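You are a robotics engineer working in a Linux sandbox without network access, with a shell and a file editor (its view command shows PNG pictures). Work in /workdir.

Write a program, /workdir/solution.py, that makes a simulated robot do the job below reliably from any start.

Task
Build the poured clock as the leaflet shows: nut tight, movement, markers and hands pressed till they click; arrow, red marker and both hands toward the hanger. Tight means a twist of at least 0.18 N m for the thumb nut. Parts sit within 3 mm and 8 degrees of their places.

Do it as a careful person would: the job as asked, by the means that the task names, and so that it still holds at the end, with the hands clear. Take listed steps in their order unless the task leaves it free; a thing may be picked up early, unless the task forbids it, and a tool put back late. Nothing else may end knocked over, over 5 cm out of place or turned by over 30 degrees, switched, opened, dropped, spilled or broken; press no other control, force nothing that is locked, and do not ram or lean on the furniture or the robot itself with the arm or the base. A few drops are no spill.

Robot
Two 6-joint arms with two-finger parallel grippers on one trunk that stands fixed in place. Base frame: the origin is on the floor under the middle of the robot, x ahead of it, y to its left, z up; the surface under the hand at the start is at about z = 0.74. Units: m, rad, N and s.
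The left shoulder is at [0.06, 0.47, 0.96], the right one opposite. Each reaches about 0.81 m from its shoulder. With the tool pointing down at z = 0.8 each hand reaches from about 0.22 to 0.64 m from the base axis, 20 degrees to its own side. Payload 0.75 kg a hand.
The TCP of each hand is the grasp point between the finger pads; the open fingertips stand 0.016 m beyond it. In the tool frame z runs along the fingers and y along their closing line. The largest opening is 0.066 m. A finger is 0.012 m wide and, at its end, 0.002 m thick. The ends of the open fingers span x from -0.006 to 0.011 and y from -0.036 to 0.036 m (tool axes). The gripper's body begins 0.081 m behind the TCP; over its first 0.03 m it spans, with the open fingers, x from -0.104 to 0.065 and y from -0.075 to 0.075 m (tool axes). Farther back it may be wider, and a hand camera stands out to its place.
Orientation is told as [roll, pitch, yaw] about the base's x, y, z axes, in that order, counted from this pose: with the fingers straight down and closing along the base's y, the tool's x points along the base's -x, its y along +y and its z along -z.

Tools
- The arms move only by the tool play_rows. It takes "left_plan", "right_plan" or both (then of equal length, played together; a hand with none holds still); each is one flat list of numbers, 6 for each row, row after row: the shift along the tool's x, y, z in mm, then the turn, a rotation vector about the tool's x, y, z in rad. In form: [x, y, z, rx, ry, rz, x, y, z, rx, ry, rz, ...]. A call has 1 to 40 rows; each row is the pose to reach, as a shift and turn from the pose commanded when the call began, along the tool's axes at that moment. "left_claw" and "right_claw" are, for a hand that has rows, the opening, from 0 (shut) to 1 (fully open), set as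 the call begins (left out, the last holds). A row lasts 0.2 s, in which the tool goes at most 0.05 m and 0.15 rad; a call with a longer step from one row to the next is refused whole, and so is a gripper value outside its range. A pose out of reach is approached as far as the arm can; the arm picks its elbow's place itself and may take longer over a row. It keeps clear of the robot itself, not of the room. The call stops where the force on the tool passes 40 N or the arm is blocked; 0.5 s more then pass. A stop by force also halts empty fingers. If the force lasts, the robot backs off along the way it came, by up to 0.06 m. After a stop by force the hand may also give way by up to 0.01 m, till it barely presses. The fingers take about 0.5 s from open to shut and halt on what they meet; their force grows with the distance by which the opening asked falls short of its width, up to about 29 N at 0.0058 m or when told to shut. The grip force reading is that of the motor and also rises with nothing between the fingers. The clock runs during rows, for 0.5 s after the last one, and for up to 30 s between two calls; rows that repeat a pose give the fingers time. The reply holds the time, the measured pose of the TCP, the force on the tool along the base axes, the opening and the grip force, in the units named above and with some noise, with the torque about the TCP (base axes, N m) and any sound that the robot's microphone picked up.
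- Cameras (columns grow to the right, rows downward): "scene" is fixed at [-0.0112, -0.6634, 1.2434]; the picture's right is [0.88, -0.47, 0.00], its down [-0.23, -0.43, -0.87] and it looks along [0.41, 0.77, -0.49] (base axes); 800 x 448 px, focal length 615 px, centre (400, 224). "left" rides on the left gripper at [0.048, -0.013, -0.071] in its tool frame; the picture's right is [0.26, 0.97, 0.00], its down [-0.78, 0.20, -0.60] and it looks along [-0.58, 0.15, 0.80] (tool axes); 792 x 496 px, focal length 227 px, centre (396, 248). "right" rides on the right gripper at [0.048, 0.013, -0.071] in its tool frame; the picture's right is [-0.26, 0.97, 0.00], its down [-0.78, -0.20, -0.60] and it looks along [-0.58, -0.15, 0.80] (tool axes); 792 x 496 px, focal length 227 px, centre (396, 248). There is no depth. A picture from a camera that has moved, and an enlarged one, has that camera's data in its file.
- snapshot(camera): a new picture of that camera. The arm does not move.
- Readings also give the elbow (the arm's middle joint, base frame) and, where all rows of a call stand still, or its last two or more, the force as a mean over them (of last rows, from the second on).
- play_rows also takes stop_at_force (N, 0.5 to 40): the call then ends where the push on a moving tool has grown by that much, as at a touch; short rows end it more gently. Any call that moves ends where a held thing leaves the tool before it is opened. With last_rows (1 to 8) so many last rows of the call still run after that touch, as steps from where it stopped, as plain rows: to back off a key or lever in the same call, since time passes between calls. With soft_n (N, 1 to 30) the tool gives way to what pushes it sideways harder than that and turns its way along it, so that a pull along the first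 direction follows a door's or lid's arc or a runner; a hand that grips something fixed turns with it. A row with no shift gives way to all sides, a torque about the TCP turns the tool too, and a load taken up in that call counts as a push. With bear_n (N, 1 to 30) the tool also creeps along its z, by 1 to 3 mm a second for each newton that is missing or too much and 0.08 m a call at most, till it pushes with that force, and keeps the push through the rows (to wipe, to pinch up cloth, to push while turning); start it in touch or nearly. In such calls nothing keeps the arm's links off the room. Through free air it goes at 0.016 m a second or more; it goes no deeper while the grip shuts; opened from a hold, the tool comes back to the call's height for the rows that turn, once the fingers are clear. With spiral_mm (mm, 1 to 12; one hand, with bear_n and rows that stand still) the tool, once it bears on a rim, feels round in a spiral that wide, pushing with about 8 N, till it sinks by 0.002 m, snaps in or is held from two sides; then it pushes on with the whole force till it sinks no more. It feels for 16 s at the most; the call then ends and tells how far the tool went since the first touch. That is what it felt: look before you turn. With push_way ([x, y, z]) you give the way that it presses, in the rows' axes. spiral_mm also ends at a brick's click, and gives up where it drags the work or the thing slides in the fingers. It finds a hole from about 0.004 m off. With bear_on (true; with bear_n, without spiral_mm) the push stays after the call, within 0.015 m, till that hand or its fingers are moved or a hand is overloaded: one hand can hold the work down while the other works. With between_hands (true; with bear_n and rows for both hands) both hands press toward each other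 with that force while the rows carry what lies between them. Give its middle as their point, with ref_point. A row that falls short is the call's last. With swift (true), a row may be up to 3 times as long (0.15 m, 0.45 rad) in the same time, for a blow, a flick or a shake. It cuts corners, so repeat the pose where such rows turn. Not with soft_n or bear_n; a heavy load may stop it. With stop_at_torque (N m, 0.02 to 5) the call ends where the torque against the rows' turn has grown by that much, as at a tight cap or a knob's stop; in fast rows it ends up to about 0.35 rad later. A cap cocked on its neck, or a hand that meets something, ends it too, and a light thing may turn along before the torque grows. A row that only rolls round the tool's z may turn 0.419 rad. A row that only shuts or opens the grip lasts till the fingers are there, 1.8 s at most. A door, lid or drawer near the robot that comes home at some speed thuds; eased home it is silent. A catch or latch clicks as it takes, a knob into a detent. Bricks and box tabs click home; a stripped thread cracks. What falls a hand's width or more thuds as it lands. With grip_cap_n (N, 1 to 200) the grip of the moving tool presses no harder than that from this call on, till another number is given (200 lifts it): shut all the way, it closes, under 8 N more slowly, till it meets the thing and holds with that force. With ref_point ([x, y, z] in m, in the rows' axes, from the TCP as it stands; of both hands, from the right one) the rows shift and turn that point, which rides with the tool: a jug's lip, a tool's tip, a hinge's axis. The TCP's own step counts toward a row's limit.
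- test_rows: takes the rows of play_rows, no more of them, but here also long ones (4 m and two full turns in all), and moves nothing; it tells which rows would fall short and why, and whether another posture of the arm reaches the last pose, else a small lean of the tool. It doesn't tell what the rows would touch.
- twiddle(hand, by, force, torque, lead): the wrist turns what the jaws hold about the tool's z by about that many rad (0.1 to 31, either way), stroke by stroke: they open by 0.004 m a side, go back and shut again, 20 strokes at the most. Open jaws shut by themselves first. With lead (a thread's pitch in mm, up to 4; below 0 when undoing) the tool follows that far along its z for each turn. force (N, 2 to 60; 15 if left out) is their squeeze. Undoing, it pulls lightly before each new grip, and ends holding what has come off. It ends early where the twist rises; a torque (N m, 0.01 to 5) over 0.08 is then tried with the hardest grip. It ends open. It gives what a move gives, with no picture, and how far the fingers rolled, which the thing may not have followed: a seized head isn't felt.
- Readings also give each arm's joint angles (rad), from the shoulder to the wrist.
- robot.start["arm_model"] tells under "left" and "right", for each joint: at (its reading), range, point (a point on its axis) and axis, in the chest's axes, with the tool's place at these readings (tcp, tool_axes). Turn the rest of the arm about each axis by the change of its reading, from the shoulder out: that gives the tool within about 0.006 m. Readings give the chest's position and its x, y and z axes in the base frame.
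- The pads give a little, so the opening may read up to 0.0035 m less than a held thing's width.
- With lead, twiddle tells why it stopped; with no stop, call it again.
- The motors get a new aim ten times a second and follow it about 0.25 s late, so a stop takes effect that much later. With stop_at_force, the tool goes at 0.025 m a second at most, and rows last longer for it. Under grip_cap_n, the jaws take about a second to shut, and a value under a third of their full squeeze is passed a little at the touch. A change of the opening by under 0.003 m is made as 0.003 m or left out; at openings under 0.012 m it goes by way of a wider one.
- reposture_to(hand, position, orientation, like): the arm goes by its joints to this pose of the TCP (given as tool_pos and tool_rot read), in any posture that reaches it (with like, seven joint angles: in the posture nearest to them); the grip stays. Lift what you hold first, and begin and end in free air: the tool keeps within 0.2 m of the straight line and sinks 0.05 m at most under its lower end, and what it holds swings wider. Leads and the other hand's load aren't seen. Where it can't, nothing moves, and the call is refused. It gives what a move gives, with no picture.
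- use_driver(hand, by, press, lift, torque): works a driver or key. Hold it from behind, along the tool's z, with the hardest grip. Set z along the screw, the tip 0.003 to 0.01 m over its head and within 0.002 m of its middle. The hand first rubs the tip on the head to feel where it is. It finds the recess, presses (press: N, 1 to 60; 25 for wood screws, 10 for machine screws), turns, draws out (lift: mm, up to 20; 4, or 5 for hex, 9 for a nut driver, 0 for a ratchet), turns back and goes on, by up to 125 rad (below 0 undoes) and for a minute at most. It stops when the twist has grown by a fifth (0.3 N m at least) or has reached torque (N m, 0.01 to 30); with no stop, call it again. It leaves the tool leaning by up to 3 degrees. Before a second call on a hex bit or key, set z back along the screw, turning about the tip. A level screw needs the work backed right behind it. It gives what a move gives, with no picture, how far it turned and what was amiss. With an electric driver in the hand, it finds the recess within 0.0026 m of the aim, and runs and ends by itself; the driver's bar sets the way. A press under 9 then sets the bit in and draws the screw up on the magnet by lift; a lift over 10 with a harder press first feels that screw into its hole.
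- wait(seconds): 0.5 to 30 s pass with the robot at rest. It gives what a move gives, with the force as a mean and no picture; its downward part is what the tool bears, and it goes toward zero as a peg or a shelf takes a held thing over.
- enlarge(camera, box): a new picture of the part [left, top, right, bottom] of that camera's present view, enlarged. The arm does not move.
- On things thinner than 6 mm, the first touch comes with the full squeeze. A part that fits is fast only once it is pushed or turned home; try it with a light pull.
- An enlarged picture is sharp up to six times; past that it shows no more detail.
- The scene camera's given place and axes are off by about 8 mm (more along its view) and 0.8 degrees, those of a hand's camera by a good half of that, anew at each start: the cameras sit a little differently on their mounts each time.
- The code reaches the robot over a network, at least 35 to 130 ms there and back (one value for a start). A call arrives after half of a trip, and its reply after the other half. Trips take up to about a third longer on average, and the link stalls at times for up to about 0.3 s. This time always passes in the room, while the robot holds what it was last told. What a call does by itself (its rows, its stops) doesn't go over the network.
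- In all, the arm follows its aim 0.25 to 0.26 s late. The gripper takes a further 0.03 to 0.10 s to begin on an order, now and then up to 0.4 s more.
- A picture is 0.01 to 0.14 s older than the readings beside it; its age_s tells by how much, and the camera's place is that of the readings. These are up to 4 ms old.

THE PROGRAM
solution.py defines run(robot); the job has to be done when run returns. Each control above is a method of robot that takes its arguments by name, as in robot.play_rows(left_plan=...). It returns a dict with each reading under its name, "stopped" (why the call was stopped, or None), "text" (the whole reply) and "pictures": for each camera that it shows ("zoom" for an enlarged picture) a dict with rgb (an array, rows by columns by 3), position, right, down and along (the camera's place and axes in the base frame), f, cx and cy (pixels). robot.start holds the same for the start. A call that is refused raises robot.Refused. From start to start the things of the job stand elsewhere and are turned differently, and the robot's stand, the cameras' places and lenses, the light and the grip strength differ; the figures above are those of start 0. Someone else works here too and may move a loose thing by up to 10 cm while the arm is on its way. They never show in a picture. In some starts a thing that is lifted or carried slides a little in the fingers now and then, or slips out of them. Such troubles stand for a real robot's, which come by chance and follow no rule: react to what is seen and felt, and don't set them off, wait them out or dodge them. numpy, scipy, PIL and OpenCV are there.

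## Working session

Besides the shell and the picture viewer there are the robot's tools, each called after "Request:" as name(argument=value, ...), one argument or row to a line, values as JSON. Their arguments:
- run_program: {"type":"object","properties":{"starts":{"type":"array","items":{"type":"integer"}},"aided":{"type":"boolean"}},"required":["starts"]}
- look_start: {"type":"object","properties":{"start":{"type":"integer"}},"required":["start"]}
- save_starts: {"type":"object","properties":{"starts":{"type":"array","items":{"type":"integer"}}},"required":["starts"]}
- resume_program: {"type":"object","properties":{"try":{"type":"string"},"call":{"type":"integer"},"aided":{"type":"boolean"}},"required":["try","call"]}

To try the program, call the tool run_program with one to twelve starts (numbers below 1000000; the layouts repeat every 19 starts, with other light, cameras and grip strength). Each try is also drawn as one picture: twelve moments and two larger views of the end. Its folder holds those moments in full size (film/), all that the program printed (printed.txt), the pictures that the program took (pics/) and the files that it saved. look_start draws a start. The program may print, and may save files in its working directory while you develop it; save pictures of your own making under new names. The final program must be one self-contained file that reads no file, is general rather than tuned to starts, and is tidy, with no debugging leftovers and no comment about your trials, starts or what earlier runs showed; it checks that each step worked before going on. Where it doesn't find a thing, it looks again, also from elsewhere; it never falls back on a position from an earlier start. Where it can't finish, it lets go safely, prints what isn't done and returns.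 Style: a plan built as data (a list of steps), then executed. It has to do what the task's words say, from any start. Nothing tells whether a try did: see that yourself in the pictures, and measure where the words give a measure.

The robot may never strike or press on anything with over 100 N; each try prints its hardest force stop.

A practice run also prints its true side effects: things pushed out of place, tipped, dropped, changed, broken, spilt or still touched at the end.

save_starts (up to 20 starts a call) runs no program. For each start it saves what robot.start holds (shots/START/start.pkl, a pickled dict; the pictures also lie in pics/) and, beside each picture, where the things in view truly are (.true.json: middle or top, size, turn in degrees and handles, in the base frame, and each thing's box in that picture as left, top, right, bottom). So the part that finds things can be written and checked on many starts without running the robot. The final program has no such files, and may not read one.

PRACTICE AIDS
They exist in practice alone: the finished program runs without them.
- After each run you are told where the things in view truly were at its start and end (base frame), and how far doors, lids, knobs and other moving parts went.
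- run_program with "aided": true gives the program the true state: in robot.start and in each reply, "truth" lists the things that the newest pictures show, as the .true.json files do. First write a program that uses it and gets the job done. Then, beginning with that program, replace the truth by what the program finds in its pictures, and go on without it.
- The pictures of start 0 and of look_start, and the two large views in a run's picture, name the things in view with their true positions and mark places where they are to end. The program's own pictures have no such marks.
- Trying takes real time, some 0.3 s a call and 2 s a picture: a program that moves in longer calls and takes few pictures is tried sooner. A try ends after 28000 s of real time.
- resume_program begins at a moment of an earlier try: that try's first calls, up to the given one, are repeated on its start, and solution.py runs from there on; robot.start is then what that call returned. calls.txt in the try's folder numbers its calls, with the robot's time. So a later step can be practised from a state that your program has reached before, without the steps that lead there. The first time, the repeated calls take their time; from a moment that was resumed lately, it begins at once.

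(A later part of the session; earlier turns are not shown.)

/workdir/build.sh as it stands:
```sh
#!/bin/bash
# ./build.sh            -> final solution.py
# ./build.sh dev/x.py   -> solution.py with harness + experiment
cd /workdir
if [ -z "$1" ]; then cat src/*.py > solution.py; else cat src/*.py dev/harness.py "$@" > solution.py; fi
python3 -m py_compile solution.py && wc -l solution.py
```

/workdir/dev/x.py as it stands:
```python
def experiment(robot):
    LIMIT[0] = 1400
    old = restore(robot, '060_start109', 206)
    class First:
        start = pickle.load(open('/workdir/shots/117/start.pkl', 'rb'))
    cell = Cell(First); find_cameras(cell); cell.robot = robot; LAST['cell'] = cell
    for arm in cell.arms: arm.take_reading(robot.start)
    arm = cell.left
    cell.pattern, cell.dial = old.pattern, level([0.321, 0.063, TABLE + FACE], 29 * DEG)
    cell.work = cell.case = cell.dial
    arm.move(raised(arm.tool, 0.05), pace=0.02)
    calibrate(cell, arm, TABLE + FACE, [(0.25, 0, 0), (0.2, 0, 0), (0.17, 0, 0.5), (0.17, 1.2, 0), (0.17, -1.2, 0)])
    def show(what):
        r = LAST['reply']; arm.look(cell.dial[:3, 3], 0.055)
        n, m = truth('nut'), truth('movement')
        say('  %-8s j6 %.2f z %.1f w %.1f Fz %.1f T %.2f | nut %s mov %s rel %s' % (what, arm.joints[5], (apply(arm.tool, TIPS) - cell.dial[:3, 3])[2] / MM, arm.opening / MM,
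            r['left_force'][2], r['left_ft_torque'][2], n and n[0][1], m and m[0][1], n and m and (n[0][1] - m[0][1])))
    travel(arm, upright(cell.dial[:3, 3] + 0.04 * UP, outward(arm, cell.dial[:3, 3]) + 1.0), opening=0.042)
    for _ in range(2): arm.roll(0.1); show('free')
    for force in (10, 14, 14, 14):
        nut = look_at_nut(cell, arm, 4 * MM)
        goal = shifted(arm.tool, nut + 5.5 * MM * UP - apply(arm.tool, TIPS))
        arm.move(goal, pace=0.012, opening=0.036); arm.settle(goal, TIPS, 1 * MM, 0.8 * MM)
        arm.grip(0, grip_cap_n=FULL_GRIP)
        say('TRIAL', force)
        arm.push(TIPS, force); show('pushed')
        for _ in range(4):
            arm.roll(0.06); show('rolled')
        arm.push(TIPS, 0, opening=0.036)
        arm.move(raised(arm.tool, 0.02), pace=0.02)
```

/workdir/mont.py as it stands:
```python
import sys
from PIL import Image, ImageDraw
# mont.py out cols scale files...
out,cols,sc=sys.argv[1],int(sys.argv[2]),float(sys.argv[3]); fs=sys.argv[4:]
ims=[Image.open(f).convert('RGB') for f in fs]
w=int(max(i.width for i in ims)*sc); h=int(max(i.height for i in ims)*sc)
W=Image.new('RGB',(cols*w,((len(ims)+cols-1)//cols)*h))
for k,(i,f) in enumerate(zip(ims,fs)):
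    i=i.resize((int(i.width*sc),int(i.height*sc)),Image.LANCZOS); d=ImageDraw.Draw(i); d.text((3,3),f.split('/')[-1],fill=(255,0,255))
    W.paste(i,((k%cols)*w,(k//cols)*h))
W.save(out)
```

Request:
run_program(
  starts=[124,125,126,127,128,129,130,134,139,141,143,160],
)

```text
start 124: the program ran to its end; ended at 696 s after 563 calls; force stops 0; side effects: none; picture: runs/071_start124/film.png
truly, at the start (base frame, m): clock case middle [0.494, 0.025, 0.753], turned 16.0 degrees; poured dial middle [0.514, 0.312, 0.792], turned -85.0 degrees; rubber washer middle [0.497, -0.19, 0.754], turned 90.0 degrees; clock movement middle [0.356, 0.299, 0.771], turned -85.0 degrees; thumb nut middle [0.72, -0.243, 0.744], turned -125.0 degrees; twelve marker middle [0.342, -0.291, 0.75], turned 90.0 degrees; hour marker middle [0.392, -0.343, 0.75], turned 90.0 degrees; hour marker middle [0.342, -0.187, 0.75], turned 90.0 degrees; quarter marker middle [0.392, -0.239, 0.75], turned 90.0 degrees; hour marker middle [0.442, -0.291, 0.75], turned 90.0 degrees; hour marker middle [0.342, -0.343, 0.75], turned 90.0 degrees; quarter marker middle [0.442, -0.187, 0.75], turned 90.0 degrees; hour marker middle [0.342, -0.239, 0.75], turned 90.0 degrees; hour marker middle [0.392, -0.291, 0.75], turned 90.0 degrees; quarter marker middle [0.442, -0.343, 0.75], turned 90.0 degrees; hour marker middle [0.392, -0.187, 0.75], turned 90.0 degrees
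truly, at the end (base frame, m): clock case middle [0.346, -0.021, 0.753], turned -66.0 degrees; poured dial middle [0.325, -0.031, 0.77], turned -65.0 degrees; rubber washer middle [0.325, -0.031, 0.774], turned 79.0 degrees; clock movement middle [0.32, -0.033, 0.775], turned -66.0 degrees; thumb nut middle [0.324, -0.031, 0.78], turned -172.0 degrees; twelve marker middle [0.396, 0.002, 0.778], turned 42.0 degrees; hour marker middle [0.318, -0.109, 0.778], turned 92.0 degrees; hour marker middle [0.332, 0.046, 0.778], turned 35.0 degrees; quarter marker middle [0.254, -0.064, 0.778], turned 119.0 degrees; hour marker middle [0.28, -0.095, 0.778], turned 82.0 degrees; hour marker middle [0.389, -0.076, 0.778], turned 90.0 degrees; quarter marker middle [0.292, 0.039, 0.778], turned 94.0 degrees; hour marker middle [0.37, 0.033, 0.778], turned 49.0 degrees; hour marker middle [0.403, -0.038, 0.778], turned 91.0 degrees; quarter marker middle [0.358, -0.102, 0.778], turned 91.0 degrees; hour marker middle [0.261, 0.013, 0.778], turned 85.0 degrees
The clock is built.

start 125: the program ran to its end; ended at 629 s after 291 calls; force stops 0; side effects: none; picture: runs/071_start125/film.png
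truly, at the start (base frame, m): clock case middle [0.466, 0.062, 0.753], turned 82.0 degrees; poured dial middle [0.46, 0.442, 0.792], turned -81.0 degrees; rubber washer middle [0.452, -0.127, 0.754], turned 85.0 degrees; clock movement middle [0.304, 0.417, 0.771], turned -81.0 degrees; thumb nut middle [0.6, -0.14, 0.744], turned -91.0 degrees; twelve marker middle [0.288, -0.213, 0.75], turned 85.0 degrees; hour marker middle [0.333, -0.269, 0.75], turned 85.0 degrees; hour marker middle [0.298, -0.109, 0.75], turned 85.0 degrees; quarter marker middle [0.343, -0.166, 0.75], turned 85.0 degrees; hour marker middle [0.388, -0.222, 0.75], turned 85.0 degrees; hour marker middle [0.283, -0.265, 0.75], turned 85.0 degrees; quarter marker middle [0.397, -0.119, 0.75], turned 85.0 degrees; hour marker middle [0.293, -0.161, 0.75], turned 85.0 degrees; hour marker middle [0.338, -0.218, 0.75], turned 85.0 degrees; quarter marker middle [0.383, -0.274, 0.75], turned 85.0 degrees; hour marker middle [0.347, -0.114, 0.75], turned 85.0 degrees
truly, at the end (base frame, m): clock case middle [0.357, 0.047, 0.753], turned -67.0 degrees; poured dial middle [0.335, 0.039, 0.77], turned -67.0 degrees; rubber washer middle [0.427, -0.058, 0.742], turned 68.0 degrees; clock movement middle [0.331, 0.036, 0.775], turned -67.0 degrees; thumb nut middle [0.6, -0.14, 0.744], turned -91.0 degrees; twelve marker middle [0.29, -0.211, 0.75], turned 85.0 degrees; hour marker middle [0.334, -0.267, 0.75], turned 85.0 degrees; hour marker middle [0.299, -0.107, 0.75], turned 85.0 degrees; quarter marker middle [0.344, -0.164, 0.75], turned 85.0 degrees; hour marker middle [0.389, -0.22, 0.75], turned 85.0 degrees; hour marker middle [0.285, -0.262, 0.75], turned 84.0 degrees; quarter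 marker middle [0.399, -0.117, 0.75], turned 85.0 degrees; hour marker middle [0.294, -0.159, 0.75], turned 85.0 degrees; hour marker middle [0.339, -0.215, 0.75], turned 85.0 degrees; quarter marker middle [0.384, -0.272, 0.75], turned 85.0 degrees; hour marker middle [0.349, -0.112, 0.75], turned 85.0 degrees
slip on the washer: stopped in row 7 (right hand): the held thing left the tool; the commanded pose is now the measured one
slip on the washer: the rubber washer is no longer where it was
slip on the washer: the rubber washer is no longer where it was
slip on the washer: the fingers meet something on their way down
slip on the washer: the rubber washer is no longer where it was
slip on the washer: the fingers meet something on their way down
slip on the washer: the fingers missed what they were to take
slip on the washer: the rubber washer is no longer where it was
slip on the washer: the fingers meet something on their way down
slip on the washer: the fingers meet something on their way down
Not done: slip on the washer; slip on the thumb nut; tighten the thumb nut; press on the red marker; press on the brass marker at 9; press on the brass marker at 6; press on the brass marker at 3; press on the white marker at 10; press on the white marker at 8; press on the white marker at 11; press on the white marker at 7; press on the white marker at 1; press on the white marker at 5; press on the white marker at 2; press on the white marker at 4; press on the hour hand; press on the minute hand

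start 126: the program ran to its end; ended at 760 s after 591 calls; force stops 0; side effects: none; picture: runs/071_start126/film.png
truly, at the start (base frame, m): clock case middle [0.343, 0.195, 0.753], turned 71.0 degrees; poured dial middle [0.447, 0.474, 0.792], turned -100.0 degrees; rubber washer middle [0.439, -0.027, 0.754], turned 96.0 degrees; clock movement middle [0.291, 0.5, 0.771], turned -100.0 degrees; thumb nut middle [0.531, -0.196, 0.748], turned -109.0 degrees; twelve marker middle [0.296, -0.145, 0.75], turned 96.0 degrees; hour marker middle [0.351, -0.191, 0.75], turned 96.0 degrees; hour marker middle [0.284, -0.041, 0.75], turned 96.0 degrees; quarter marker middle [0.34, -0.087, 0.75], turned 96.0 degrees; hour marker middle [0.395, -0.134, 0.75], turned 96.0 degrees; hour marker middle [0.302, -0.196, 0.75], turned 96.0 degrees; quarter marker middle [0.384, -0.03, 0.75], turned 96.0 degrees; hour marker middle [0.29, -0.093, 0.75], turned 96.0 degrees; hour marker middle [0.345, -0.139, 0.75], turned 96.0 degrees; quarter marker middle [0.401, -0.185, 0.75], turned 96.0 degrees; hour marker middle [0.334, -0.036, 0.75], turned 96.0 degrees
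truly, at the end (base frame, m): clock case middle [0.349, 0.126, 0.753], turned -64.0 degrees; poured dial middle [0.328, 0.115, 0.77], turned -63.0 degrees; rubber washer middle [0.328, 0.116, 0.774], turned 76.0 degrees; clock movement middle [0.323, 0.113, 0.775], turned -64.0 degrees; thumb nut middle [0.328, 0.115, 0.78], turned -122.0 degrees; twelve marker middle [0.397, 0.15, 0.778], turned 161.0 degrees; hour marker middle [0.393, 0.072, 0.778], turned 155.0 degrees; hour marker middle [0.262, 0.157, 0.778], turned 50.0 degrees; quarter marker middle [0.258, 0.08, 0.778], turned 65.0 degrees; hour marker middle [0.285, 0.05, 0.778], turned 77.0 degrees; hour marker middle [0.324, 0.037, 0.778], turned 74.0 degrees; quarter marker middle [0.293, 0.184, 0.778], turned 177.0 degrees; hour marker middle [0.25, 0.119, 0.778], turned 55.0 degrees; hour marker middle [0.406, 0.111, 0.778], turned 147.0 degrees; quarter marker middle [0.363, 0.045, 0.778], turned 124.0 degrees; hour marker middle [0.332, 0.193, 0.778], turned 157.0 degrees
The clock is built.

start 127: the program ran to its end; ended at 808 s after 611 calls; force stops 0; side effects: none; picture: runs/071_start127/film.png
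truly, at the start (base frame, m): clock case middle [0.377, -0.021, 0.753], turned -107.0 degrees; poured dial middle [0.467, 0.319, 0.792], turned -84.0 degrees; rubber washer middle [0.436, -0.195, 0.754], turned 92.0 degrees; clock movement middle [0.309, 0.304, 0.771], turned -84.0 degrees; thumb nut middle [0.567, -0.21, 0.744], turned 38.0 degrees; twelve marker middle [0.286, -0.303, 0.75], turned 92.0 degrees; hour marker middle [0.338, -0.353, 0.75], turned 92.0 degrees; hour marker middle [0.281, -0.199, 0.75], turned 92.0 degrees; quarter marker middle [0.333, -0.249, 0.75], turned 92.0 degrees; hour marker middle [0.386, -0.298, 0.75], turned 92.0 degrees; hour marker middle [0.288, -0.355, 0.75], turned 92.0 degrees; quarter marker middle [0.381, -0.195, 0.75], turned 92.0 degrees; hour marker middle [0.283, -0.251, 0.75], turned 92.0 degrees; hour marker middle [0.336, -0.301, 0.75], turned 92.0 degrees; quarter marker middle [0.388, -0.35, 0.75], turned 92.0 degrees; hour marker middle [0.331, -0.197, 0.75], turned 92.0 degrees
truly, at the end (base frame, m): clock case middle [0.352, -0.004, 0.753], turned -63.0 degrees; poured dial middle [0.331, -0.015, 0.77], turned -62.0 degrees; rubber washer middle [0.331, -0.015, 0.774], turned 11.0 degrees; clock movement middle [0.326, -0.016, 0.775], turned -63.0 degrees; thumb nut middle [0.331, -0.014, 0.781], turned 115.0 degrees; twelve marker middle [0.4, 0.022, 0.778], turned 44.0 degrees; hour marker middle [0.398, -0.056, 0.778], turned 93.0 degrees; hour marker middle [0.265, 0.026, 0.778], turned 95.0 degrees; quarter marker middle [0.263, -0.052, 0.778], turned 122.0 degrees; hour marker middle [0.29, -0.081, 0.778], turned 96.0 degrees; hour marker middle [0.329, -0.093, 0.778], turned 89.0 degrees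; quarter marker middle [0.295, 0.054, 0.778], turned 94.0 degrees; hour marker middle [0.253, -0.012, 0.778], turned 95.0 degrees; hour marker middle [0.409, -0.017, 0.778], turned 48.0 degrees; quarter marker middle [0.368, -0.084, 0.778], turned 94.0 degrees; hour marker middle [0.334, 0.063, 0.778], turned 53.0 degrees
lay the dial on the case: stopped in row 6 (left hand): the held thing left the tool; the commanded pose is now the measured one
The clock is built.

start 128: the program ran to its end; ended at 878 s after 647 calls; force stops 0; side effects: none; picture: runs/071_start128/film.png
truly, at the start (base frame, m): clock case middle [0.438, 0.127, 0.753], turned -14.0 degrees; poured dial middle [0.507, 0.392, 0.792], turned -101.0 degrees; rubber washer middle [0.499, -0.067, 0.754], turned 88.0 degrees; clock movement middle [0.352, 0.421, 0.771], turned -101.0 degrees; thumb nut middle [0.582, -0.078, 0.748], turned -41.0 degrees; twelve marker middle [0.341, -0.163, 0.75], turned 88.0 degrees; hour marker middle [0.389, -0.216, 0.75], turned 88.0 degrees; hour marker middle [0.344, -0.059, 0.75], turned 88.0 degrees; quarter marker middle [0.392, -0.112, 0.75], turned 88.0 degrees; hour marker middle [0.44, -0.166, 0.75], turned 88.0 degrees; hour marker middle [0.339, -0.215, 0.75], turned 88.0 degrees; quarter marker middle [0.444, -0.062, 0.75], turned 88.0 degrees; hour marker middle [0.342, -0.111, 0.75], turned 88.0 degrees; hour marker middle [0.391, -0.164, 0.75], turned 88.0 degrees; quarter marker middle [0.439, -0.218, 0.75], turned 88.0 degrees; hour marker middle [0.394, -0.06, 0.75], turned 88.0 degrees
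truly, at the end (base frame, m): clock case middle [0.362, 0.105, 0.753], turned -58.0 degrees; poured dial middle [0.342, 0.092, 0.77], turned -58.0 degrees; rubber washer middle [0.342, 0.093, 0.774], turned 107.0 degrees; clock movement middle [0.338, 0.09, 0.775], turned -58.0 degrees; thumb nut middle [0.342, 0.093, 0.78], turned -48.0 degrees; twelve marker middle [0.408, 0.134, 0.778], turned 61.0 degrees; hour marker middle [0.345, 0.014, 0.778], turned 67.0 degrees; hour marker middle [0.34, 0.17, 0.778], turned 152.0 degrees; quarter marker middle [0.276, 0.051, 0.778], turned 120.0 degrees; hour marker middle [0.305, 0.023, 0.778], turned 77.0 degrees; hour marker middle [0.411, 0.056, 0.778], turned 39.0 degrees; quarter marker middle [0.301, 0.158, 0.778], turned 81.0 degrees; hour marker middle [0.379, 0.161, 0.778], turned 151.0 degrees; hour marker middle [0.42, 0.095, 0.778], turned 136.0 degrees; quarter marker middle [0.383, 0.026, 0.778], turned 87.0 degrees; hour marker middle [0.273, 0.129, 0.778], turned 90.0 degrees
press on the white marker at 1: the white marker is not in its place
The clock is built.

start 129: the program ran to its end; ended at 754 s after 549 calls; force stops 0; side effects: none; picture: runs/071_start129/film.png
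truly, at the start (base frame, m): clock case middle [0.399, 0.116, 0.753], turned 25.0 degrees; poured dial middle [0.459, 0.39, 0.792], turned -86.0 degrees; rubber washer middle [0.449, -0.083, 0.754], turned 91.0 degrees; clock movement middle [0.301, 0.379, 0.771], turned -86.0 degrees; thumb nut middle [0.505, -0.111, 0.748], turned -165.0 degrees; twelve marker middle [0.297, -0.188, 0.75], turned 91.0 degrees; hour marker middle [0.348, -0.238, 0.75], turned 91.0 degrees; hour marker middle [0.294, -0.084, 0.75], turned 91.0 degrees; quarter marker middle [0.345, -0.134, 0.75], turned 91.0 degrees; hour marker middle [0.397, -0.185, 0.75], turned 91.0 degrees; hour marker middle [0.298, -0.24, 0.75], turned 91.0 degrees; quarter marker middle [0.394, -0.081, 0.75], turned 91.0 degrees; hour marker middle [0.295, -0.136, 0.75], turned 91.0 degrees; hour marker middle [0.347, -0.186, 0.75], turned 91.0 degrees; quarter marker middle [0.398, -0.237, 0.75], turned 91.0 degrees; hour marker middle [0.344, -0.082, 0.75], turned 91.0 degrees
truly, at the end (base frame, m): clock case middle [0.344, 0.076, 0.753], turned -62.0 degrees; poured dial middle [0.323, 0.065, 0.77], turned -62.0 degrees; rubber washer middle [0.323, 0.066, 0.774], turned 169.0 degrees; clock movement middle [0.319, 0.063, 0.775], turned -62.0 degrees; thumb nut middle [0.324, 0.065, 0.78], turned 148.0 degrees; twelve marker middle [0.392, 0.102, 0.778], turned 54.0 degrees; hour marker middle [0.39, 0.024, 0.778], turned 153.0 degrees; hour marker middle [0.257, 0.106, 0.778], turned 81.0 degrees; quarter marker middle [0.255, 0.028, 0.778], turned 113.0 degrees; hour marker middle [0.282, -0.001, 0.778], turned 68.0 degrees; hour marker middle [0.321, -0.013, 0.778], turned 89.0 degrees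; quarter marker middle [0.287, 0.134, 0.778], turned 72.0 degrees; hour marker middle [0.365, 0.131, 0.778], turned 161.0 degrees; hour marker middle [0.401, 0.062, 0.778], turned 52.0 degrees; quarter marker middle [0.36, -0.004, 0.778], turned 93.0 degrees; hour marker middle [0.326, 0.143, 0.778], turned 145.0 degrees
The clock is built.

start 130: the program ran to its end; ended at 740 s after 593 calls; force stops 0; side effects: none; picture: runs/071_start130/film.png
truly, at the start (base frame, m): clock case middle [0.393, 0.017, 0.753], turned -83.0 degrees; poured dial middle [0.466, 0.374, 0.792], turned -95.0 degrees; rubber washer middle [0.447, -0.14, 0.754], turned 90.0 degrees; clock movement middle [0.309, 0.389, 0.771], turned -95.0 degrees; thumb nut middle [0.575, -0.115, 0.744], turned 90.0 degrees; twelve marker middle [0.292, -0.241, 0.75], turned 90.0 degrees; hour marker middle [0.342, -0.293, 0.75], turned 90.0 degrees; hour marker middle [0.292, -0.137, 0.75], turned 90.0 degrees; quarter marker middle [0.342, -0.189, 0.75], turned 90.0 degrees; hour marker middle [0.392, -0.241, 0.75], turned 90.0 degrees; hour marker middle [0.292, -0.293, 0.75], turned 90.0 degrees; quarter marker middle [0.392, -0.137, 0.75], turned 90.0 degrees; hour marker middle [0.292, -0.189, 0.75], turned 90.0 degrees; hour marker middle [0.342, -0.241, 0.75], turned 90.0 degrees; quarter marker middle [0.392, -0.293, 0.75], turned 90.0 degrees; hour marker middle [0.342, -0.137, 0.75], turned 90.0 degrees
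truly, at the end (base frame, m): clock case middle [0.35, 0.025, 0.753], turned -61.0 degrees; poured dial middle [0.329, 0.013, 0.77], turned -61.0 degrees; rubber washer middle [0.329, 0.013, 0.774], turned 50.0 degrees; clock movement middle [0.325, 0.011, 0.775], turned -61.0 degrees; thumb nut middle [0.329, 0.013, 0.78], turned 87.0 degrees; twelve marker middle [0.397, 0.051, 0.778], turned 41.0 degrees; hour marker middle [0.396, -0.027, 0.778], turned 89.0 degrees; hour marker middle [0.262, 0.053, 0.778], turned 90.0 degrees; quarter marker middle [0.261, -0.025, 0.778], turned 110.0 degrees; hour marker middle [0.289, -0.054, 0.778], turned 79.0 degrees; hour marker middle [0.328, -0.065, 0.778], turned 90.0 degrees; quarter marker middle [0.291, 0.081, 0.778], turned 90.0 degrees; hour marker middle [0.369, 0.08, 0.778], turned 30.0 degrees; hour marker middle [0.407, 0.011, 0.778], turned 43.0 degrees; quarter marker middle [0.367, -0.055, 0.778], turned 91.0 degrees; hour marker middle [0.331, 0.091, 0.778], turned 51.0 degrees
The clock is built.

start 134: the program ran to its end; ended at 717 s after 552 calls; force stops 0; side effects: none; picture: runs/071_start134/film.png
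truly, at the start (base frame, m): clock case middle [0.443, 0.038, 0.753], turned 33.0 degrees; poured dial middle [0.488, 0.299, 0.792], turned -89.0 degrees; rubber washer middle [0.494, -0.189, 0.754], turned 89.0 degrees; clock movement middle [0.33, 0.295, 0.771], turned -89.0 degrees; thumb nut middle [0.727, -0.268, 0.744], turned -110.0 degrees; twelve marker middle [0.337, -0.287, 0.75], turned 89.0 degrees; hour marker middle [0.386, -0.34, 0.75], turned 89.0 degrees; hour marker middle [0.339, -0.183, 0.75], turned 89.0 degrees; quarter marker middle [0.388, -0.236, 0.75], turned 89.0 degrees; hour marker middle [0.437, -0.289, 0.75], turned 89.0 degrees; hour marker middle [0.336, -0.339, 0.75], turned 89.0 degrees; quarter marker middle [0.439, -0.185, 0.75], turned 89.0 degrees; hour marker middle [0.338, -0.235, 0.75], turned 89.0 degrees; hour marker middle [0.387, -0.288, 0.75], turned 89.0 degrees; quarter marker middle [0.436, -0.341, 0.75], turned 89.0 degrees; hour marker middle [0.389, -0.184, 0.75], turned 89.0 degrees
truly, at the end (base frame, m): clock case middle [0.341, -0.007, 0.753], turned -64.0 degrees; poured dial middle [0.32, -0.018, 0.77], turned -65.0 degrees; rubber washer middle [0.32, -0.018, 0.774], turned 79.0 degrees; clock movement middle [0.316, -0.02, 0.775], turned -64.0 degrees; thumb nut middle [0.32, -0.018, 0.78], turned -123.0 degrees; twelve marker middle [0.39, 0.015, 0.778], turned 46.0 degrees; hour marker middle [0.313, -0.095, 0.778], turned 90.0 degrees; hour marker middle [0.326, 0.06, 0.778], turned 59.0 degrees; quarter marker middle [0.249, -0.051, 0.778], turned 139.0 degrees; hour marker middle [0.275, -0.082, 0.778], turned 85.0 degrees; hour marker middle [0.384, -0.062, 0.778], turned 88.0 degrees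; quarter marker middle [0.287, 0.053, 0.778], turned 97.0 degrees; hour marker middle [0.364, 0.046, 0.778], turned 49.0 degrees; hour marker middle [0.398, -0.024, 0.778], turned 89.0 degrees; quarter marker middle [0.353, -0.088, 0.778], turned 91.0 degrees; hour marker middle [0.256, 0.027, 0.778], turned 90.0 degrees
lay the dial on the case: stopped in row 2 (left hand): the held thing left the tool; the commanded pose is now the measured one
The clock is built.

start 139: the program ran to its end; ended at 765 s after 615 calls; force stops 0; side effects: none; picture: runs/071_start139/film.png
truly, at the start (base frame, m): clock case middle [0.435, 0.031, 0.753], turned 53.0 degrees; poured dial middle [0.481, 0.302, 0.792], turned -86.0 degrees; rubber washer middle [0.488, -0.214, 0.754], turned 92.0 degrees; clock movement middle [0.323, 0.292, 0.771], turned -86.0 degrees; thumb nut middle [0.726, -0.256, 0.744], turned -140.0 degrees; twelve marker middle [0.337, -0.321, 0.75], turned 92.0 degrees; hour marker middle [0.389, -0.371, 0.75], turned 92.0 degrees; hour marker middle [0.333, -0.217, 0.75], turned 92.0 degrees; quarter marker middle [0.385, -0.267, 0.75], turned 92.0 degrees; hour marker middle [0.437, -0.317, 0.75], turned 92.0 degrees; hour marker middle [0.339, -0.373, 0.75], turned 92.0 degrees; quarter marker middle [0.433, -0.213, 0.75], turned 92.0 degrees; hour marker middle [0.335, -0.269, 0.75], turned 92.0 degrees; hour marker middle [0.387, -0.319, 0.75], turned 92.0 degrees; quarter marker middle [0.439, -0.369, 0.75], turned 92.0 degrees; hour marker middle [0.383, -0.215, 0.75], turned 92.0 degrees
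truly, at the end (base frame, m): clock case middle [0.364, 0.002, 0.753], turned -56.0 degrees; poured dial middle [0.344, -0.012, 0.769], turned -56.0 degrees; rubber washer middle [0.344, -0.011, 0.774], turned 103.0 degrees; clock movement middle [0.34, -0.014, 0.775], turned -56.0 degrees; thumb nut middle [0.344, -0.011, 0.78], turned -154.0 degrees; twelve marker middle [0.408, 0.032, 0.778], turned 44.0 degrees; hour marker middle [0.35, -0.09, 0.778], turned 93.0 degrees; hour marker middle [0.338, 0.066, 0.778], turned 53.0 degrees; quarter marker middle [0.279, -0.056, 0.778], turned 62.0 degrees; hour marker middle [0.31, -0.082, 0.778], turned 94.0 degrees; hour marker middle [0.414, -0.045, 0.778], turned 92.0 degrees; quarter marker middle [0.299, 0.053, 0.778], turned 102.0 degrees; hour marker middle [0.377, 0.059, 0.778], turned 51.0 degrees; hour marker middle [0.421, -0.006, 0.778], turned 73.0 degrees; quarter marker middle [0.388, -0.076, 0.778], turned 92.0 degrees; hour marker middle [0.273, 0.022, 0.778], turned 93.0 degrees
The clock is built.

start 141: the program ran to its end; ended at 727 s after 613 calls; force stops 0; side effects: none; picture: runs/071_start141/film.png
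truly, at the start (base frame, m): clock case middle [0.464, 0.209, 0.753], turned -33.0 degrees; poured dial middle [0.442, 0.489, 0.792], turned -99.0 degrees; rubber washer middle [0.444, 0.005, 0.754], turned 87.0 degrees; clock movement middle [0.285, 0.514, 0.771], turned -99.0 degrees; thumb nut middle [0.625, -0.067, 0.744], turned -152.0 degrees; twelve marker middle [0.284, -0.088, 0.75], turned 87.0 degrees; hour marker middle [0.331, -0.142, 0.75], turned 87.0 degrees; hour marker middle [0.289, 0.016, 0.75], turned 87.0 degrees; quarter marker middle [0.336, -0.039, 0.75], turned 87.0 degrees; hour marker middle [0.383, -0.093, 0.75], turned 87.0 degrees; hour marker middle [0.281, -0.14, 0.75], turned 87.0 degrees; quarter marker middle [0.389, 0.011, 0.75], turned 87.0 degrees; hour marker middle [0.286, -0.036, 0.75], turned 87.0 degrees; hour marker middle [0.334, -0.091, 0.75], turned 87.0 degrees; quarter marker middle [0.381, -0.145, 0.75], turned 87.0 degrees; hour marker middle [0.339, 0.013, 0.75], turned 87.0 degrees
truly, at the end (base frame, m): clock case middle [0.361, 0.168, 0.753], turned -65.0 degrees; poured dial middle [0.34, 0.157, 0.77], turned -64.0 degrees; rubber washer middle [0.34, 0.158, 0.774], turned 88.0 degrees; clock movement middle [0.335, 0.156, 0.775], turned -65.0 degrees; thumb nut middle [0.34, 0.158, 0.78], turned -167.0 degrees; twelve marker middle [0.41, 0.192, 0.778], turned 105.0 degrees; hour marker middle [0.405, 0.114, 0.778], turned 137.0 degrees; hour marker middle [0.275, 0.201, 0.778], turned 146.0 degrees; quarter marker middle [0.27, 0.123, 0.778], turned 84.0 degrees; hour marker middle [0.296, 0.093, 0.778], turned 49.0 degrees; hour marker middle [0.335, 0.08, 0.778], turned 74.0 degrees; quarter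 marker middle [0.306, 0.227, 0.778], turned 144.0 degrees; hour marker middle [0.383, 0.222, 0.778], turned 76.0 degrees; hour marker middle [0.418, 0.152, 0.778], turned 116.0 degrees; quarter marker middle [0.374, 0.087, 0.778], turned 122.0 degrees; hour marker middle [0.345, 0.235, 0.778], turned 113.0 degrees
The clock is built.

start 143: the program ran to its end; ended at 735 s after 598 calls; force stops 0; side effects: none; picture: runs/071_start143/film.png
truly, at the start (base frame, m): clock case middle [0.494, 0.025, 0.753], turned 16.0 degrees; poured dial middle [0.514, 0.312, 0.792], turned -85.0 degrees; rubber washer middle [0.497, -0.19, 0.754], turned 90.0 degrees; clock movement middle [0.356, 0.299, 0.771], turned -85.0 degrees; thumb nut middle [0.72, -0.243, 0.744], turned -125.0 degrees; twelve marker middle [0.342, -0.291, 0.75], turned 90.0 degrees; hour marker middle [0.392, -0.343, 0.75], turned 90.0 degrees; hour marker middle [0.342, -0.187, 0.75], turned 90.0 degrees; quarter marker middle [0.392, -0.239, 0.75], turned 90.0 degrees; hour marker middle [0.442, -0.291, 0.75], turned 90.0 degrees; hour marker middle [0.342, -0.343, 0.75], turned 90.0 degrees; quarter marker middle [0.442, -0.187, 0.75], turned 90.0 degrees; hour marker middle [0.342, -0.239, 0.75], turned 90.0 degrees; hour marker middle [0.392, -0.291, 0.75], turned 90.0 degrees; quarter marker middle [0.442, -0.343, 0.75], turned 90.0 degrees; hour marker middle [0.392, -0.187, 0.75], turned 90.0 degrees
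truly, at the end (base frame, m): clock case middle [0.342, -0.016, 0.753], turned -62.0 degrees; poured dial middle [0.321, -0.028, 0.77], turned -61.0 degrees; rubber washer middle [0.321, -0.026, 0.774], turned 82.0 degrees; clock movement middle [0.317, -0.029, 0.775], turned -62.0 degrees; thumb nut middle [0.321, -0.027, 0.78], turned 179.0 degrees; twelve marker middle [0.389, 0.01, 0.778], turned 53.0 degrees; hour marker middle [0.319, -0.106, 0.778], turned 91.0 degrees; hour marker middle [0.323, 0.05, 0.778], turned 59.0 degrees; quarter marker middle [0.253, -0.065, 0.778], turned 122.0 degrees; hour marker middle [0.281, -0.094, 0.778], turned 91.0 degrees; hour marker middle [0.388, -0.068, 0.778], turned 88.0 degrees; quarter marker middle [0.283, 0.041, 0.778], turned 91.0 degrees; hour marker middle [0.361, 0.039, 0.778], turned 51.0 degrees; hour marker middle [0.399, -0.029, 0.778], turned 92.0 degrees; quarter marker middle [0.359, -0.096, 0.778], turned 90.0 degrees; hour marker middle [0.254, 0.013, 0.778], turned 89.0 degrees
The clock is built.

start 160: the program ran to its end; ended at 784 s after 647 calls; force stops 0; side effects: none; picture: runs/071_start160/film.png
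truly, at the start (base frame, m): clock case middle [0.464, 0.209, 0.753], turned -33.0 degrees; poured dial middle [0.442, 0.489, 0.792], turned -99.0 degrees; rubber washer middle [0.444, 0.005, 0.754], turned 87.0 degrees; clock movement middle [0.285, 0.514, 0.771], turned -99.0 degrees; thumb nut middle [0.625, -0.067, 0.744], turned -152.0 degrees; twelve marker middle [0.284, -0.088, 0.75], turned 87.0 degrees; hour marker middle [0.331, -0.142, 0.75], turned 87.0 degrees; hour marker middle [0.289, 0.016, 0.75], turned 87.0 degrees; quarter marker middle [0.336, -0.039, 0.75], turned 87.0 degrees; hour marker middle [0.383, -0.093, 0.75], turned 87.0 degrees; hour marker middle [0.281, -0.14, 0.75], turned 87.0 degrees; quarter marker middle [0.389, 0.011, 0.75], turned 87.0 degrees; hour marker middle [0.286, -0.036, 0.75], turned 87.0 degrees; hour marker middle [0.334, -0.091, 0.75], turned 87.0 degrees; quarter marker middle [0.381, -0.145, 0.75], turned 87.0 degrees; hour marker middle [0.339, 0.013, 0.75], turned 87.0 degrees
truly, at the end (base frame, m): clock case middle [0.353, 0.183, 0.753], turned -62.0 degrees; poured dial middle [0.332, 0.171, 0.77], turned -62.0 degrees; rubber washer middle [0.332, 0.172, 0.774], turned 85.0 degrees; clock movement middle [0.328, 0.169, 0.775], turned -62.0 degrees; thumb nut middle [0.332, 0.171, 0.78], turned -177.0 degrees; twelve marker middle [0.401, 0.207, 0.778], turned 106.0 degrees; hour marker middle [0.398, 0.129, 0.778], turned 148.0 degrees; hour marker middle [0.266, 0.212, 0.778], turned 154.0 degrees; quarter marker middle [0.263, 0.134, 0.778], turned 88.0 degrees; hour marker middle [0.291, 0.104, 0.778], turned 46.0 degrees; hour marker middle [0.329, 0.093, 0.778], turned 89.0 degrees; quarter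 marker middle [0.295, 0.24, 0.778], turned 155.0 degrees; hour marker middle [0.373, 0.237, 0.778], turned 93.0 degrees; hour marker middle [0.41, 0.168, 0.778], turned 125.0 degrees; quarter marker middle [0.369, 0.102, 0.778], turned 125.0 degrees; hour marker middle [0.335, 0.249, 0.778], turned 116.0 degrees
tighten the thumb nut: the nut slides out of the fingers
press on the white marker at 4: the fingers missed what they were to take
The clock is built.
```

```bash
cd /workdir
python3 mont.py pics/m071.png 4 0.45 $(for d in runs/071_start*; do ls $d/pics/*.png | sort -V | tail -1; done); ls runs/071_start125/pics/*.png | sort -V | sed 's/.*\///' | tr '\n' ' ' | cut -c1-2500; echo; awk '$2>150 && $2<400 {printf "%s(%.1f)%s ", $1, $2-p, substr($4,1,1)} {p=$2}' runs/071_start127/calls.txt | cut -c1-1900
```

```text
000_left.png 000_right.png 000_scene.png 006_left.png 008_zoom.png 010_left.png 013_left.png 016_left.png 018_zoom.png 021_left.png 023_zoom.png 025_zoom.png 028_zoom.png 030_left.png 033_zoom.png 035_left.png 046_zoom.png 048_left.png 050_zoom.png 053_zoom.png 055_zoom.png 062_left.png 071_zoom.png 073_left.png 076_left.png 081_left.png 084_left.png 087_left.png 089_left.png 092_left.png 094_left.png 099_zoom.png 103_zoom.png 105_right.png 108_right.png 110_right.png 114_zoom.png 118_zoom.png 120_zoom.png 134_zoom.png 137_zoom.png 140_zoom.png 143_zoom.png 148_zoom.png 151_zoom.png 154_zoom.png 157_zoom.png 159_zoom.png 161_zoom.png 164_zoom.png 169_zoom.png 171_zoom.png 175_zoom.png 178_zoom.png 181_zoom.png 185_zoom.png 187_zoom.png 197_zoom.png 199_zoom.png 208_zoom.png 210_zoom.png 214_zoom.png 217_zoom.png 220_zoom.png 223_zoom.png 226_zoom.png 231_zoom.png 233_zoom.png 236_zoom.png 239_zoom.png 241_zoom.png 243_zoom.png 251_zoom.png 253_zoom.png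 256_zoom.png 259_zoom.png 270_zoom.png 272_zoom.png 275_zoom.png 279_zoom.png 283_zoom.png 285_zoom.png 288_zoom.png 292_zoom.png 295_zoom.png 298_zoom.png 302_zoom.png 310_zoom.png 312_zoom.png 315_zoom.png 318_zoom.png 321_zoom.png 324_zoom.png 327_zoom.png 

110(1.3)p 111(4.1)p 112(0.1)e 113(3.6)p 114(3.0)p 115(0.2)e 116(2.6)p 117(0.1)s 118(4.3)p 119(0.2)s 120(5.6)p 121(0.1)s 122(3.7)p 123(3.1)p 124(0.2)e 125(3.5)p 126(1.9)p 127(0.1)e 128(6.7)p 129(0.1)e 130(1.1)p 131(0.8)p 132(1.9)p 133(2.6)p 134(0.1)e 135(1.2)p 136(1.1)p 137(2.1)p 138(0.9)p 139(1.0)p 140(1.6)p 141(0.2)e 142(3.2)p 143(0.1)e 144(4.4)p 145(0.2)e 146(2.3)p 147(0.1)e 148(0.9)p 149(1.1)p 150(0.9)p 151(0.8)p 152(0.9)p 153(1.0)p 154(3.0)p 155(0.1)e 156(1.2)p 157(0.9)p 158(1.0)p 159(0.9)p 160(1.0)p 161(1.6)p 162(1.1)p 163(1.0)p 164(1.7)p 165(0.2)e 166(3.6)p 167(7.1)p 168(0.2)e 169(1.6)p 170(1.0)p 171(0.9)p 172(5.0)p 173(1.4)p 174(3.4)p 175(0.2)e 176(1.2)p 177(0.8)p 178(1.0)p 179(0.9)p 180(4.2)p 181(1.4)p 182(3.4)p 183(0.1)e 184(1.3)p 185(1.1)p 186(0.9)p 187(5.0)p 188(1.3)p 189(3.5)p 190(0.1)e 191(1.2)p 192(1.1)p 193(0.8)p 194(4.2)p 195(0.9)p 196(3.4)p 197(0.2)e 198(1.2)p 199(0.9)p 200(1.1)p 201(0.8)p 202(4.3)p 203(1.3)p 204(3.5)p 205(0.2)e 206(1.2)p 207(0.8)p 208(1.0)p 209(0.9)p 210(5.9)p 211(1.4)p 212(3.6)p 213(0.2)e 214(1.1)p 215(0.9)p 216(1.0)p 217(0.8)p 218(0.9)p 219(1.1)p 220(0.9)p 221(2.6)p 222(0.9)r 223(0.8)p 224(0.9)p 225(0.8)p 226(0.9)p 227(0.8)p 228(0.9)p 229(0.8)p 230(0.8)p 231(0.9)p 232(0.8)p 233(1.1)p 234(1.6)p 235(0.1)e 236(1.3)p 237(0.8)p 238(0.9)p 239(0.8)p 240(0.9)p 241(1.0)p 242(0.9)p 243(2.1)p 244(0.8)r 245(0.9)p 246(0.8)p 247(0.9)p 248(0.9)p 249(0.8)p 250(0.9)p 251(0.8)p 252(0.8)p 253(0.9)p 254(0.8)p 255(0.9)p 256(1.0)p 257(1.1)p 258(3.7)p 259(4.6)p 260(0.2)e 261(1.1)p 262(0.8)p 263(1.1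)p 264(3.2)p 265(0.2)e 266(1.0)p 267(0.9)p 268(0.8)p 269(0.9)p 270(1.0)p 271(0.8)p 272(1.1)p 273(1.0)p 274(3.7)p 
```

View /workdir/pics/m071.png

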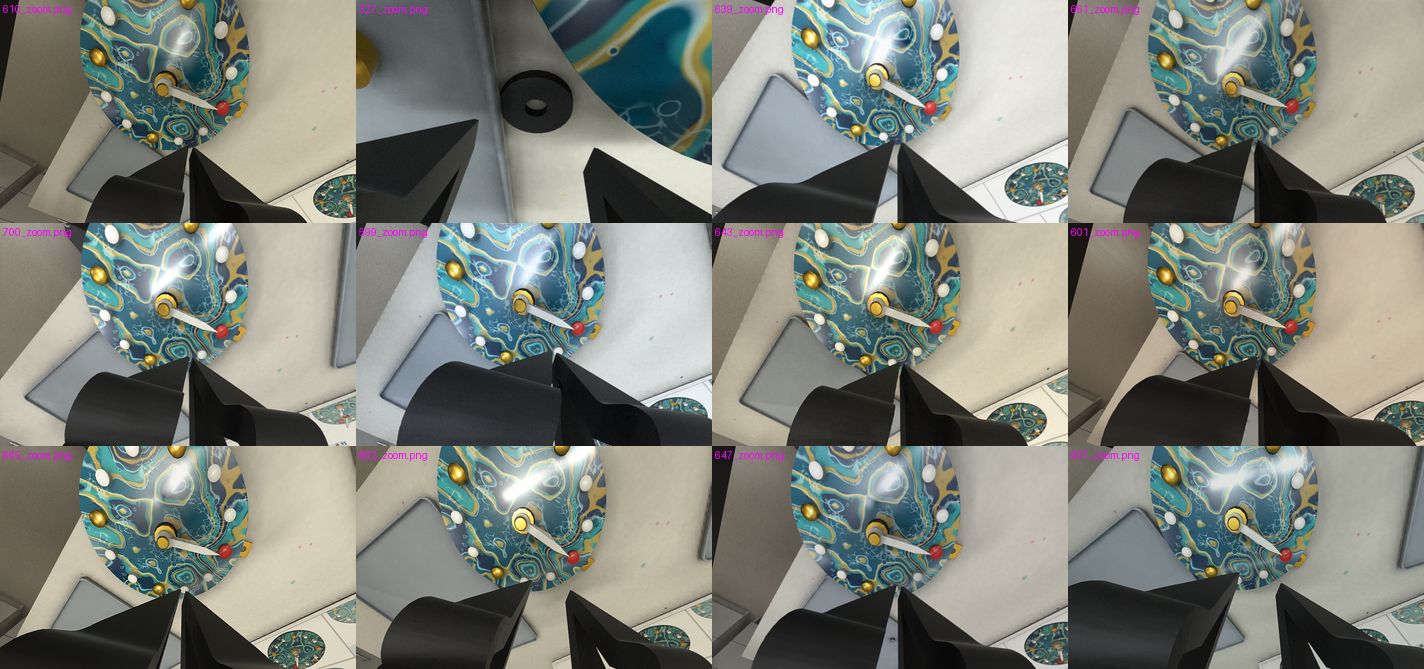

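Request:
save_starts(
  starts=[127,125],
)

```text
shots/127: start.pkl, pics/000_scene.true.json, pics/000_right.true.json, pics/000_left.true.json
shots/125: start.pkl, pics/000_scene.true.json, pics/000_right.true.json, pics/000_left.true.json
```

```bash
cd /workdir && cp dev/x.py dev/probe117.py && sed -i "s#shots/117#shots/127#; s#\[0.321, 0.063, TABLE + FACE\], 29#[0.331, -0.015, TABLE + FACE], 28#; s#for force in (10, 14, 14, 14)#for force in (10, 14, 14, 14, 14, 14)#" dev/x.py && sed -i "s#| nut %s mov %s rel %s' % (what#| nut %s mov %s rel %s' % (what#" dev/x.py && sed -i "s#        say('TRIAL', force)#        say('TRIAL', force, truth('nut'), truth('washer'))#" dev/x.py && ./build.sh dev/x.py
```

```text
2595 solution.py
```

Request:
resume_program(
  try="071_start127",
  call=257,
  aided=true,
)

```text
start 127: the program ran to its end; ended at 464 s after 115 calls; force stops 0; side effects: none; picture: runs/073_start127/film.png
truly, at the start (base frame, m): clock case middle [0.377, -0.021, 0.753], turned -107.0 degrees; poured dial middle [0.467, 0.319, 0.792], turned -84.0 degrees; rubber washer middle [0.436, -0.195, 0.754], turned 92.0 degrees; clock movement middle [0.309, 0.304, 0.771], turned -84.0 degrees; thumb nut middle [0.567, -0.21, 0.744], turned 38.0 degrees; twelve marker middle [0.286, -0.303, 0.75], turned 92.0 degrees; hour marker middle [0.338, -0.353, 0.75], turned 92.0 degrees; hour marker middle [0.281, -0.199, 0.75], turned 92.0 degrees; quarter marker middle [0.333, -0.249, 0.75], turned 92.0 degrees; hour marker middle [0.386, -0.298, 0.75], turned 92.0 degrees; hour marker middle [0.288, -0.355, 0.75], turned 92.0 degrees; quarter marker middle [0.381, -0.195, 0.75], turned 92.0 degrees; hour marker middle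 [0.283, -0.251, 0.75], turned 92.0 degrees; hour marker middle [0.336, -0.301, 0.75], turned 92.0 degrees; quarter marker middle [0.388, -0.35, 0.75], turned 92.0 degrees; hour marker middle [0.331, -0.197, 0.75], turned 92.0 degrees
truly, at the end (base frame, m): clock case middle [0.352, -0.004, 0.753], turned -64.0 degrees; poured dial middle [0.33, -0.014, 0.77], turned -64.0 degrees; rubber washer middle [0.33, -0.014, 0.774], turned 5.0 degrees; clock movement middle [0.326, -0.016, 0.775], turned -63.0 degrees; thumb nut middle [0.33, -0.014, 0.78], turned 23.0 degrees; twelve marker middle [0.286, -0.303, 0.75], turned 92.0 degrees; hour marker middle [0.338, -0.353, 0.75], turned 92.0 degrees; hour marker middle [0.281, -0.199, 0.75], turned 92.0 degrees; quarter marker middle [0.333, -0.249, 0.75], turned 92.0 degrees; hour marker middle [0.386, -0.298, 0.75], turned 92.0 degrees; hour marker middle [0.288, -0.355, 0.75], turned 92.0 degrees; quarter marker middle [0.381, -0.195, 0.75], turned 92.0 degrees; hour marker middle [0.283, -0.251, 0.75], turned 92.0 degrees; hour marker middle [0.336, -0.301, 0.75], turned 92.0 degrees; quarter marker middle [0.388, -0.35, 0.75], turned 92.0 degrees; hour marker middle [0.331, -0.197, 0.75], turned 92.0 degrees
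[321] end; sim 464 real 185 s
```

```bash
cd /workdir && cp solution_clean_v9.py solution.py && d=$(ls -d runs/07[2-9]_start127 | tail -1); echo $d; grep -v 'dial \[\|errors\|spot\|mount' $d/log.txt | cut -c1-190
```

```text
runs/073_start127
[221 398s]   free     j6 0.90 z 36.9 w 42.1 Fz 2.7 T 0.13 | nut 115.0 mov -63.0 rel 178.0
[223 399s]   free     j6 0.79 z 36.2 w 42.1 Fz 1.7 T 0.10 | nut 115.0 mov -63.0 rel 178.0
[224 399s]    nut [0.3 0.5 5. ] twist 0.1
[226 402s] TRIAL 10 [([0.331, -0.013, 0.781], 114.0, 0, [0.776, 0.785], [0.026, 0.026, 0.009])] [([0.33, -0.012, 0.774], 3.0, 0, [0.772, 0.776], [0.028, 0.028, 0.004])]
[228 403s]   pushed   j6 0.79 z 8.8 w 24.7 Fz 13.3 T 0.07 | nut 114.0 mov -63.0 rel 177.0
[230 404s]   rolled   j6 0.74 z 8.7 w 24.7 Fz 13.9 T 0.13 | nut 111.0 mov -63.0 rel 174.0
[232 405s]   rolled   j6 0.68 z 8.7 w 24.7 Fz 15.7 T 0.15 | nut 108.0 mov -63.0 rel 171.0
[234 406s]   rolled   j6 0.62 z 8.7 w 24.7 Fz 12.6 T 0.18 | nut 105.0 mov -63.0 rel 168.0
[236 407s]   rolled   j6 0.56 z 8.6 w 24.7 Fz 14.4 T 0.14 | nut 101.0 mov -63.0 rel 164.0
[239 409s]    nut [0.1 0.3 4.8] twist 0.01
[246 416s] TRIAL 14 [([0.33, -0.014, 0.781], 86.0, 0, [0.776, 0.785], [0.026, 0.026, 0.009])] [([0.33, -0.014, 0.774], 5.0, 0, [0.772, 0.776], [0.028, 0.028, 0.004])]
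[248 417s]   pushed   j6 0.56 z 14.7 w 3.9 Fz 17.5 T -0.03 | nut 86.0 mov -63.0 rel 149.0
[250 418s]   rolled   j6 0.51 z 14.7 w 3.9 Fz 18.9 T 0.20 | nut 86.0 mov -63.0 rel 149.0
[252 419s]   rolled   j6 0.44 z 14.7 w 3.9 Fz 18.4 T 0.16 | nut 86.0 mov -63.0 rel 149.0
[254 420s]   rolled   j6 0.39 z 14.7 w 3.9 Fz 18.5 T 0.16 | nut 86.0 mov -63.0 rel 149.0
[256 421s]   rolled   j6 0.33 z 14.7 w 3.9 Fz 17.8 T 0.14 | nut 86.0 mov -63.0 rel 149.0
[259 424s]    nut [ 0.2 -0.   4.6] twist -0.04
[262 427s] TRIAL 14 [([0.33, -0.014, 0.781], 86.0, 0, [0.776, 0.785], [0.026, 0.026, 0.009])] [([0.33, -0.013, 0.774], 6.0, 0, [0.772, 0.776], [0.028, 0.028, 0.004])]
[264 428s]   pushed   j6 0.32 z 11.3 w 24.4 Fz 17.9 T 0.00 | nut 86.0 mov -63.0 rel 149.0
[266 429s]   rolled   j6 0.27 z 11.3 w 24.4 Fz 17.6 T 0.11 | nut 84.0 mov -63.0 rel 147.0
[268 430s]   rolled   j6 0.21 z 11.2 w 24.4 Fz 17.5 T 0.11 | nut 80.0 mov -63.0 rel 143.0
[270 431s]   rolled   j6 0.15 z 11.1 w 24.4 Fz 16.8 T 0.10 | nut 76.0 mov -63.0 rel 139.0
[272 432s]   rolled   j6 0.09 z 11.0 w 24.4 Fz 16.6 T 0.08 | nut 73.0 mov -63.0 rel 136.0
[275 434s]    nut [0.2 0.  4.7] twist -0.02
[278 437s] TRIAL 14 [([0.33, -0.014, 0.781], 73.0, 0, [0.776, 0.785], [0.026, 0.026, 0.009])] [([0.33, -0.014, 0.774], 7.0, 0, [0.772, 0.776], [0.028, 0.028, 0.004])]
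[280 438s]   pushed   j6 0.09 z 9.8 w 24.4 Fz 16.8 T 0.00 | nut 72.0 mov -63.0 rel 135.0
[282 439s]   rolled   j6 0.03 z 6.2 w 23.4 Fz 14.4 T 0.11 | nut 56.0 mov -63.0 rel 119.0
[284 440s]   rolled   j6 -0.03 z 6.2 w 23.1 Fz 14.0 T 0.17 | nut 53.0 mov -63.0 rel 116.0
[286 441s]   rolled   j6 -0.08 z 6.1 w 23.1 Fz 14.9 T 0.18 | nut 50.0 mov -63.0 rel 113.0
[288 442s]   rolled   j6 -0.14 z 6.1 w 23.1 Fz 14.6 T 0.21 | nut 47.0 mov -63.0 rel 110.0
[291 444s]    nut [0.3 0.1 4.6] twist -0.02
[293 447s] TRIAL 14 [([0.33, -0.014, 0.781], 47.0, 0, [0.776, 0.785], [0.026, 0.026, 0.009])] [([0.33, -0.014, 0.774], 7.0, 0, [0.772, 0.776], [0.028, 0.028, 0.004])]
[295 448s]   pushed   j6 -0.14 z 8.6 w 23.4 Fz 18.0 T -0.03 | nut 46.0 mov -63.0 rel 109.0
[297 448s]   rolled   j6 -0.19 z 8.1 w 23.1 Fz 17.1 T 0.17 | nut 43.0 mov -63.0 rel 106.0
[299 450s]   rolled   j6 -0.25 z 8.1 w 23.1 Fz 17.6 T 0.19 | nut 40.0 mov -63.0 rel 103.0
[301 450s]   rolled   j6 -0.31 z 8.1 w 23.1 Fz 17.1 T 0.23 | nut 37.0 mov -63.0 rel 100.0
[303 452s]   rolled   j6 -0.37 z 7.4 w 23.1 Fz 15.8 T 0.27 | nut 34.0 mov -63.0 rel 97.0
[306 454s]    nut [0.4 0.1 4.6] twist 0.0
[309 457s] TRIAL 14 [([0.33, -0.014, 0.781], 34.0, 0, [0.776, 0.785], [0.026, 0.026, 0.009])] [([0.33, -0.014, 0.774], 6.0, 0, [0.772, 0.776], [0.028, 0.028, 0.004])]
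[311 458s]   pushed   j6 -0.37 z 9.9 w 23.1 Fz 16.4 T 0.06 | nut 34.0 mov -63.0 rel 97.0
[313 459s]   rolled   j6 -0.42 z 9.5 w 23.4 Fz 17.5 T 0.29 | nut 32.0 mov -63.0 rel 95.0
[315 460s]   rolled   j6 -0.48 z 9.3 w 23.4 Fz 17.1 T 0.35 | nut 29.0 mov -63.0 rel 92.0
[317 461s]   rolled   j6 -0.54 z 8.6 w 23.4 Fz 17.5 T 0.30 | nut 26.0 mov -63.0 rel 89.0
[319 462s]   rolled   j6 -0.60 z 7.9 w 23.4 Fz 15.3 T 0.44 | nut 23.0 mov -63.0 rel 86.0
[321 464s] >>>> end; sim 464 real 185 s
```

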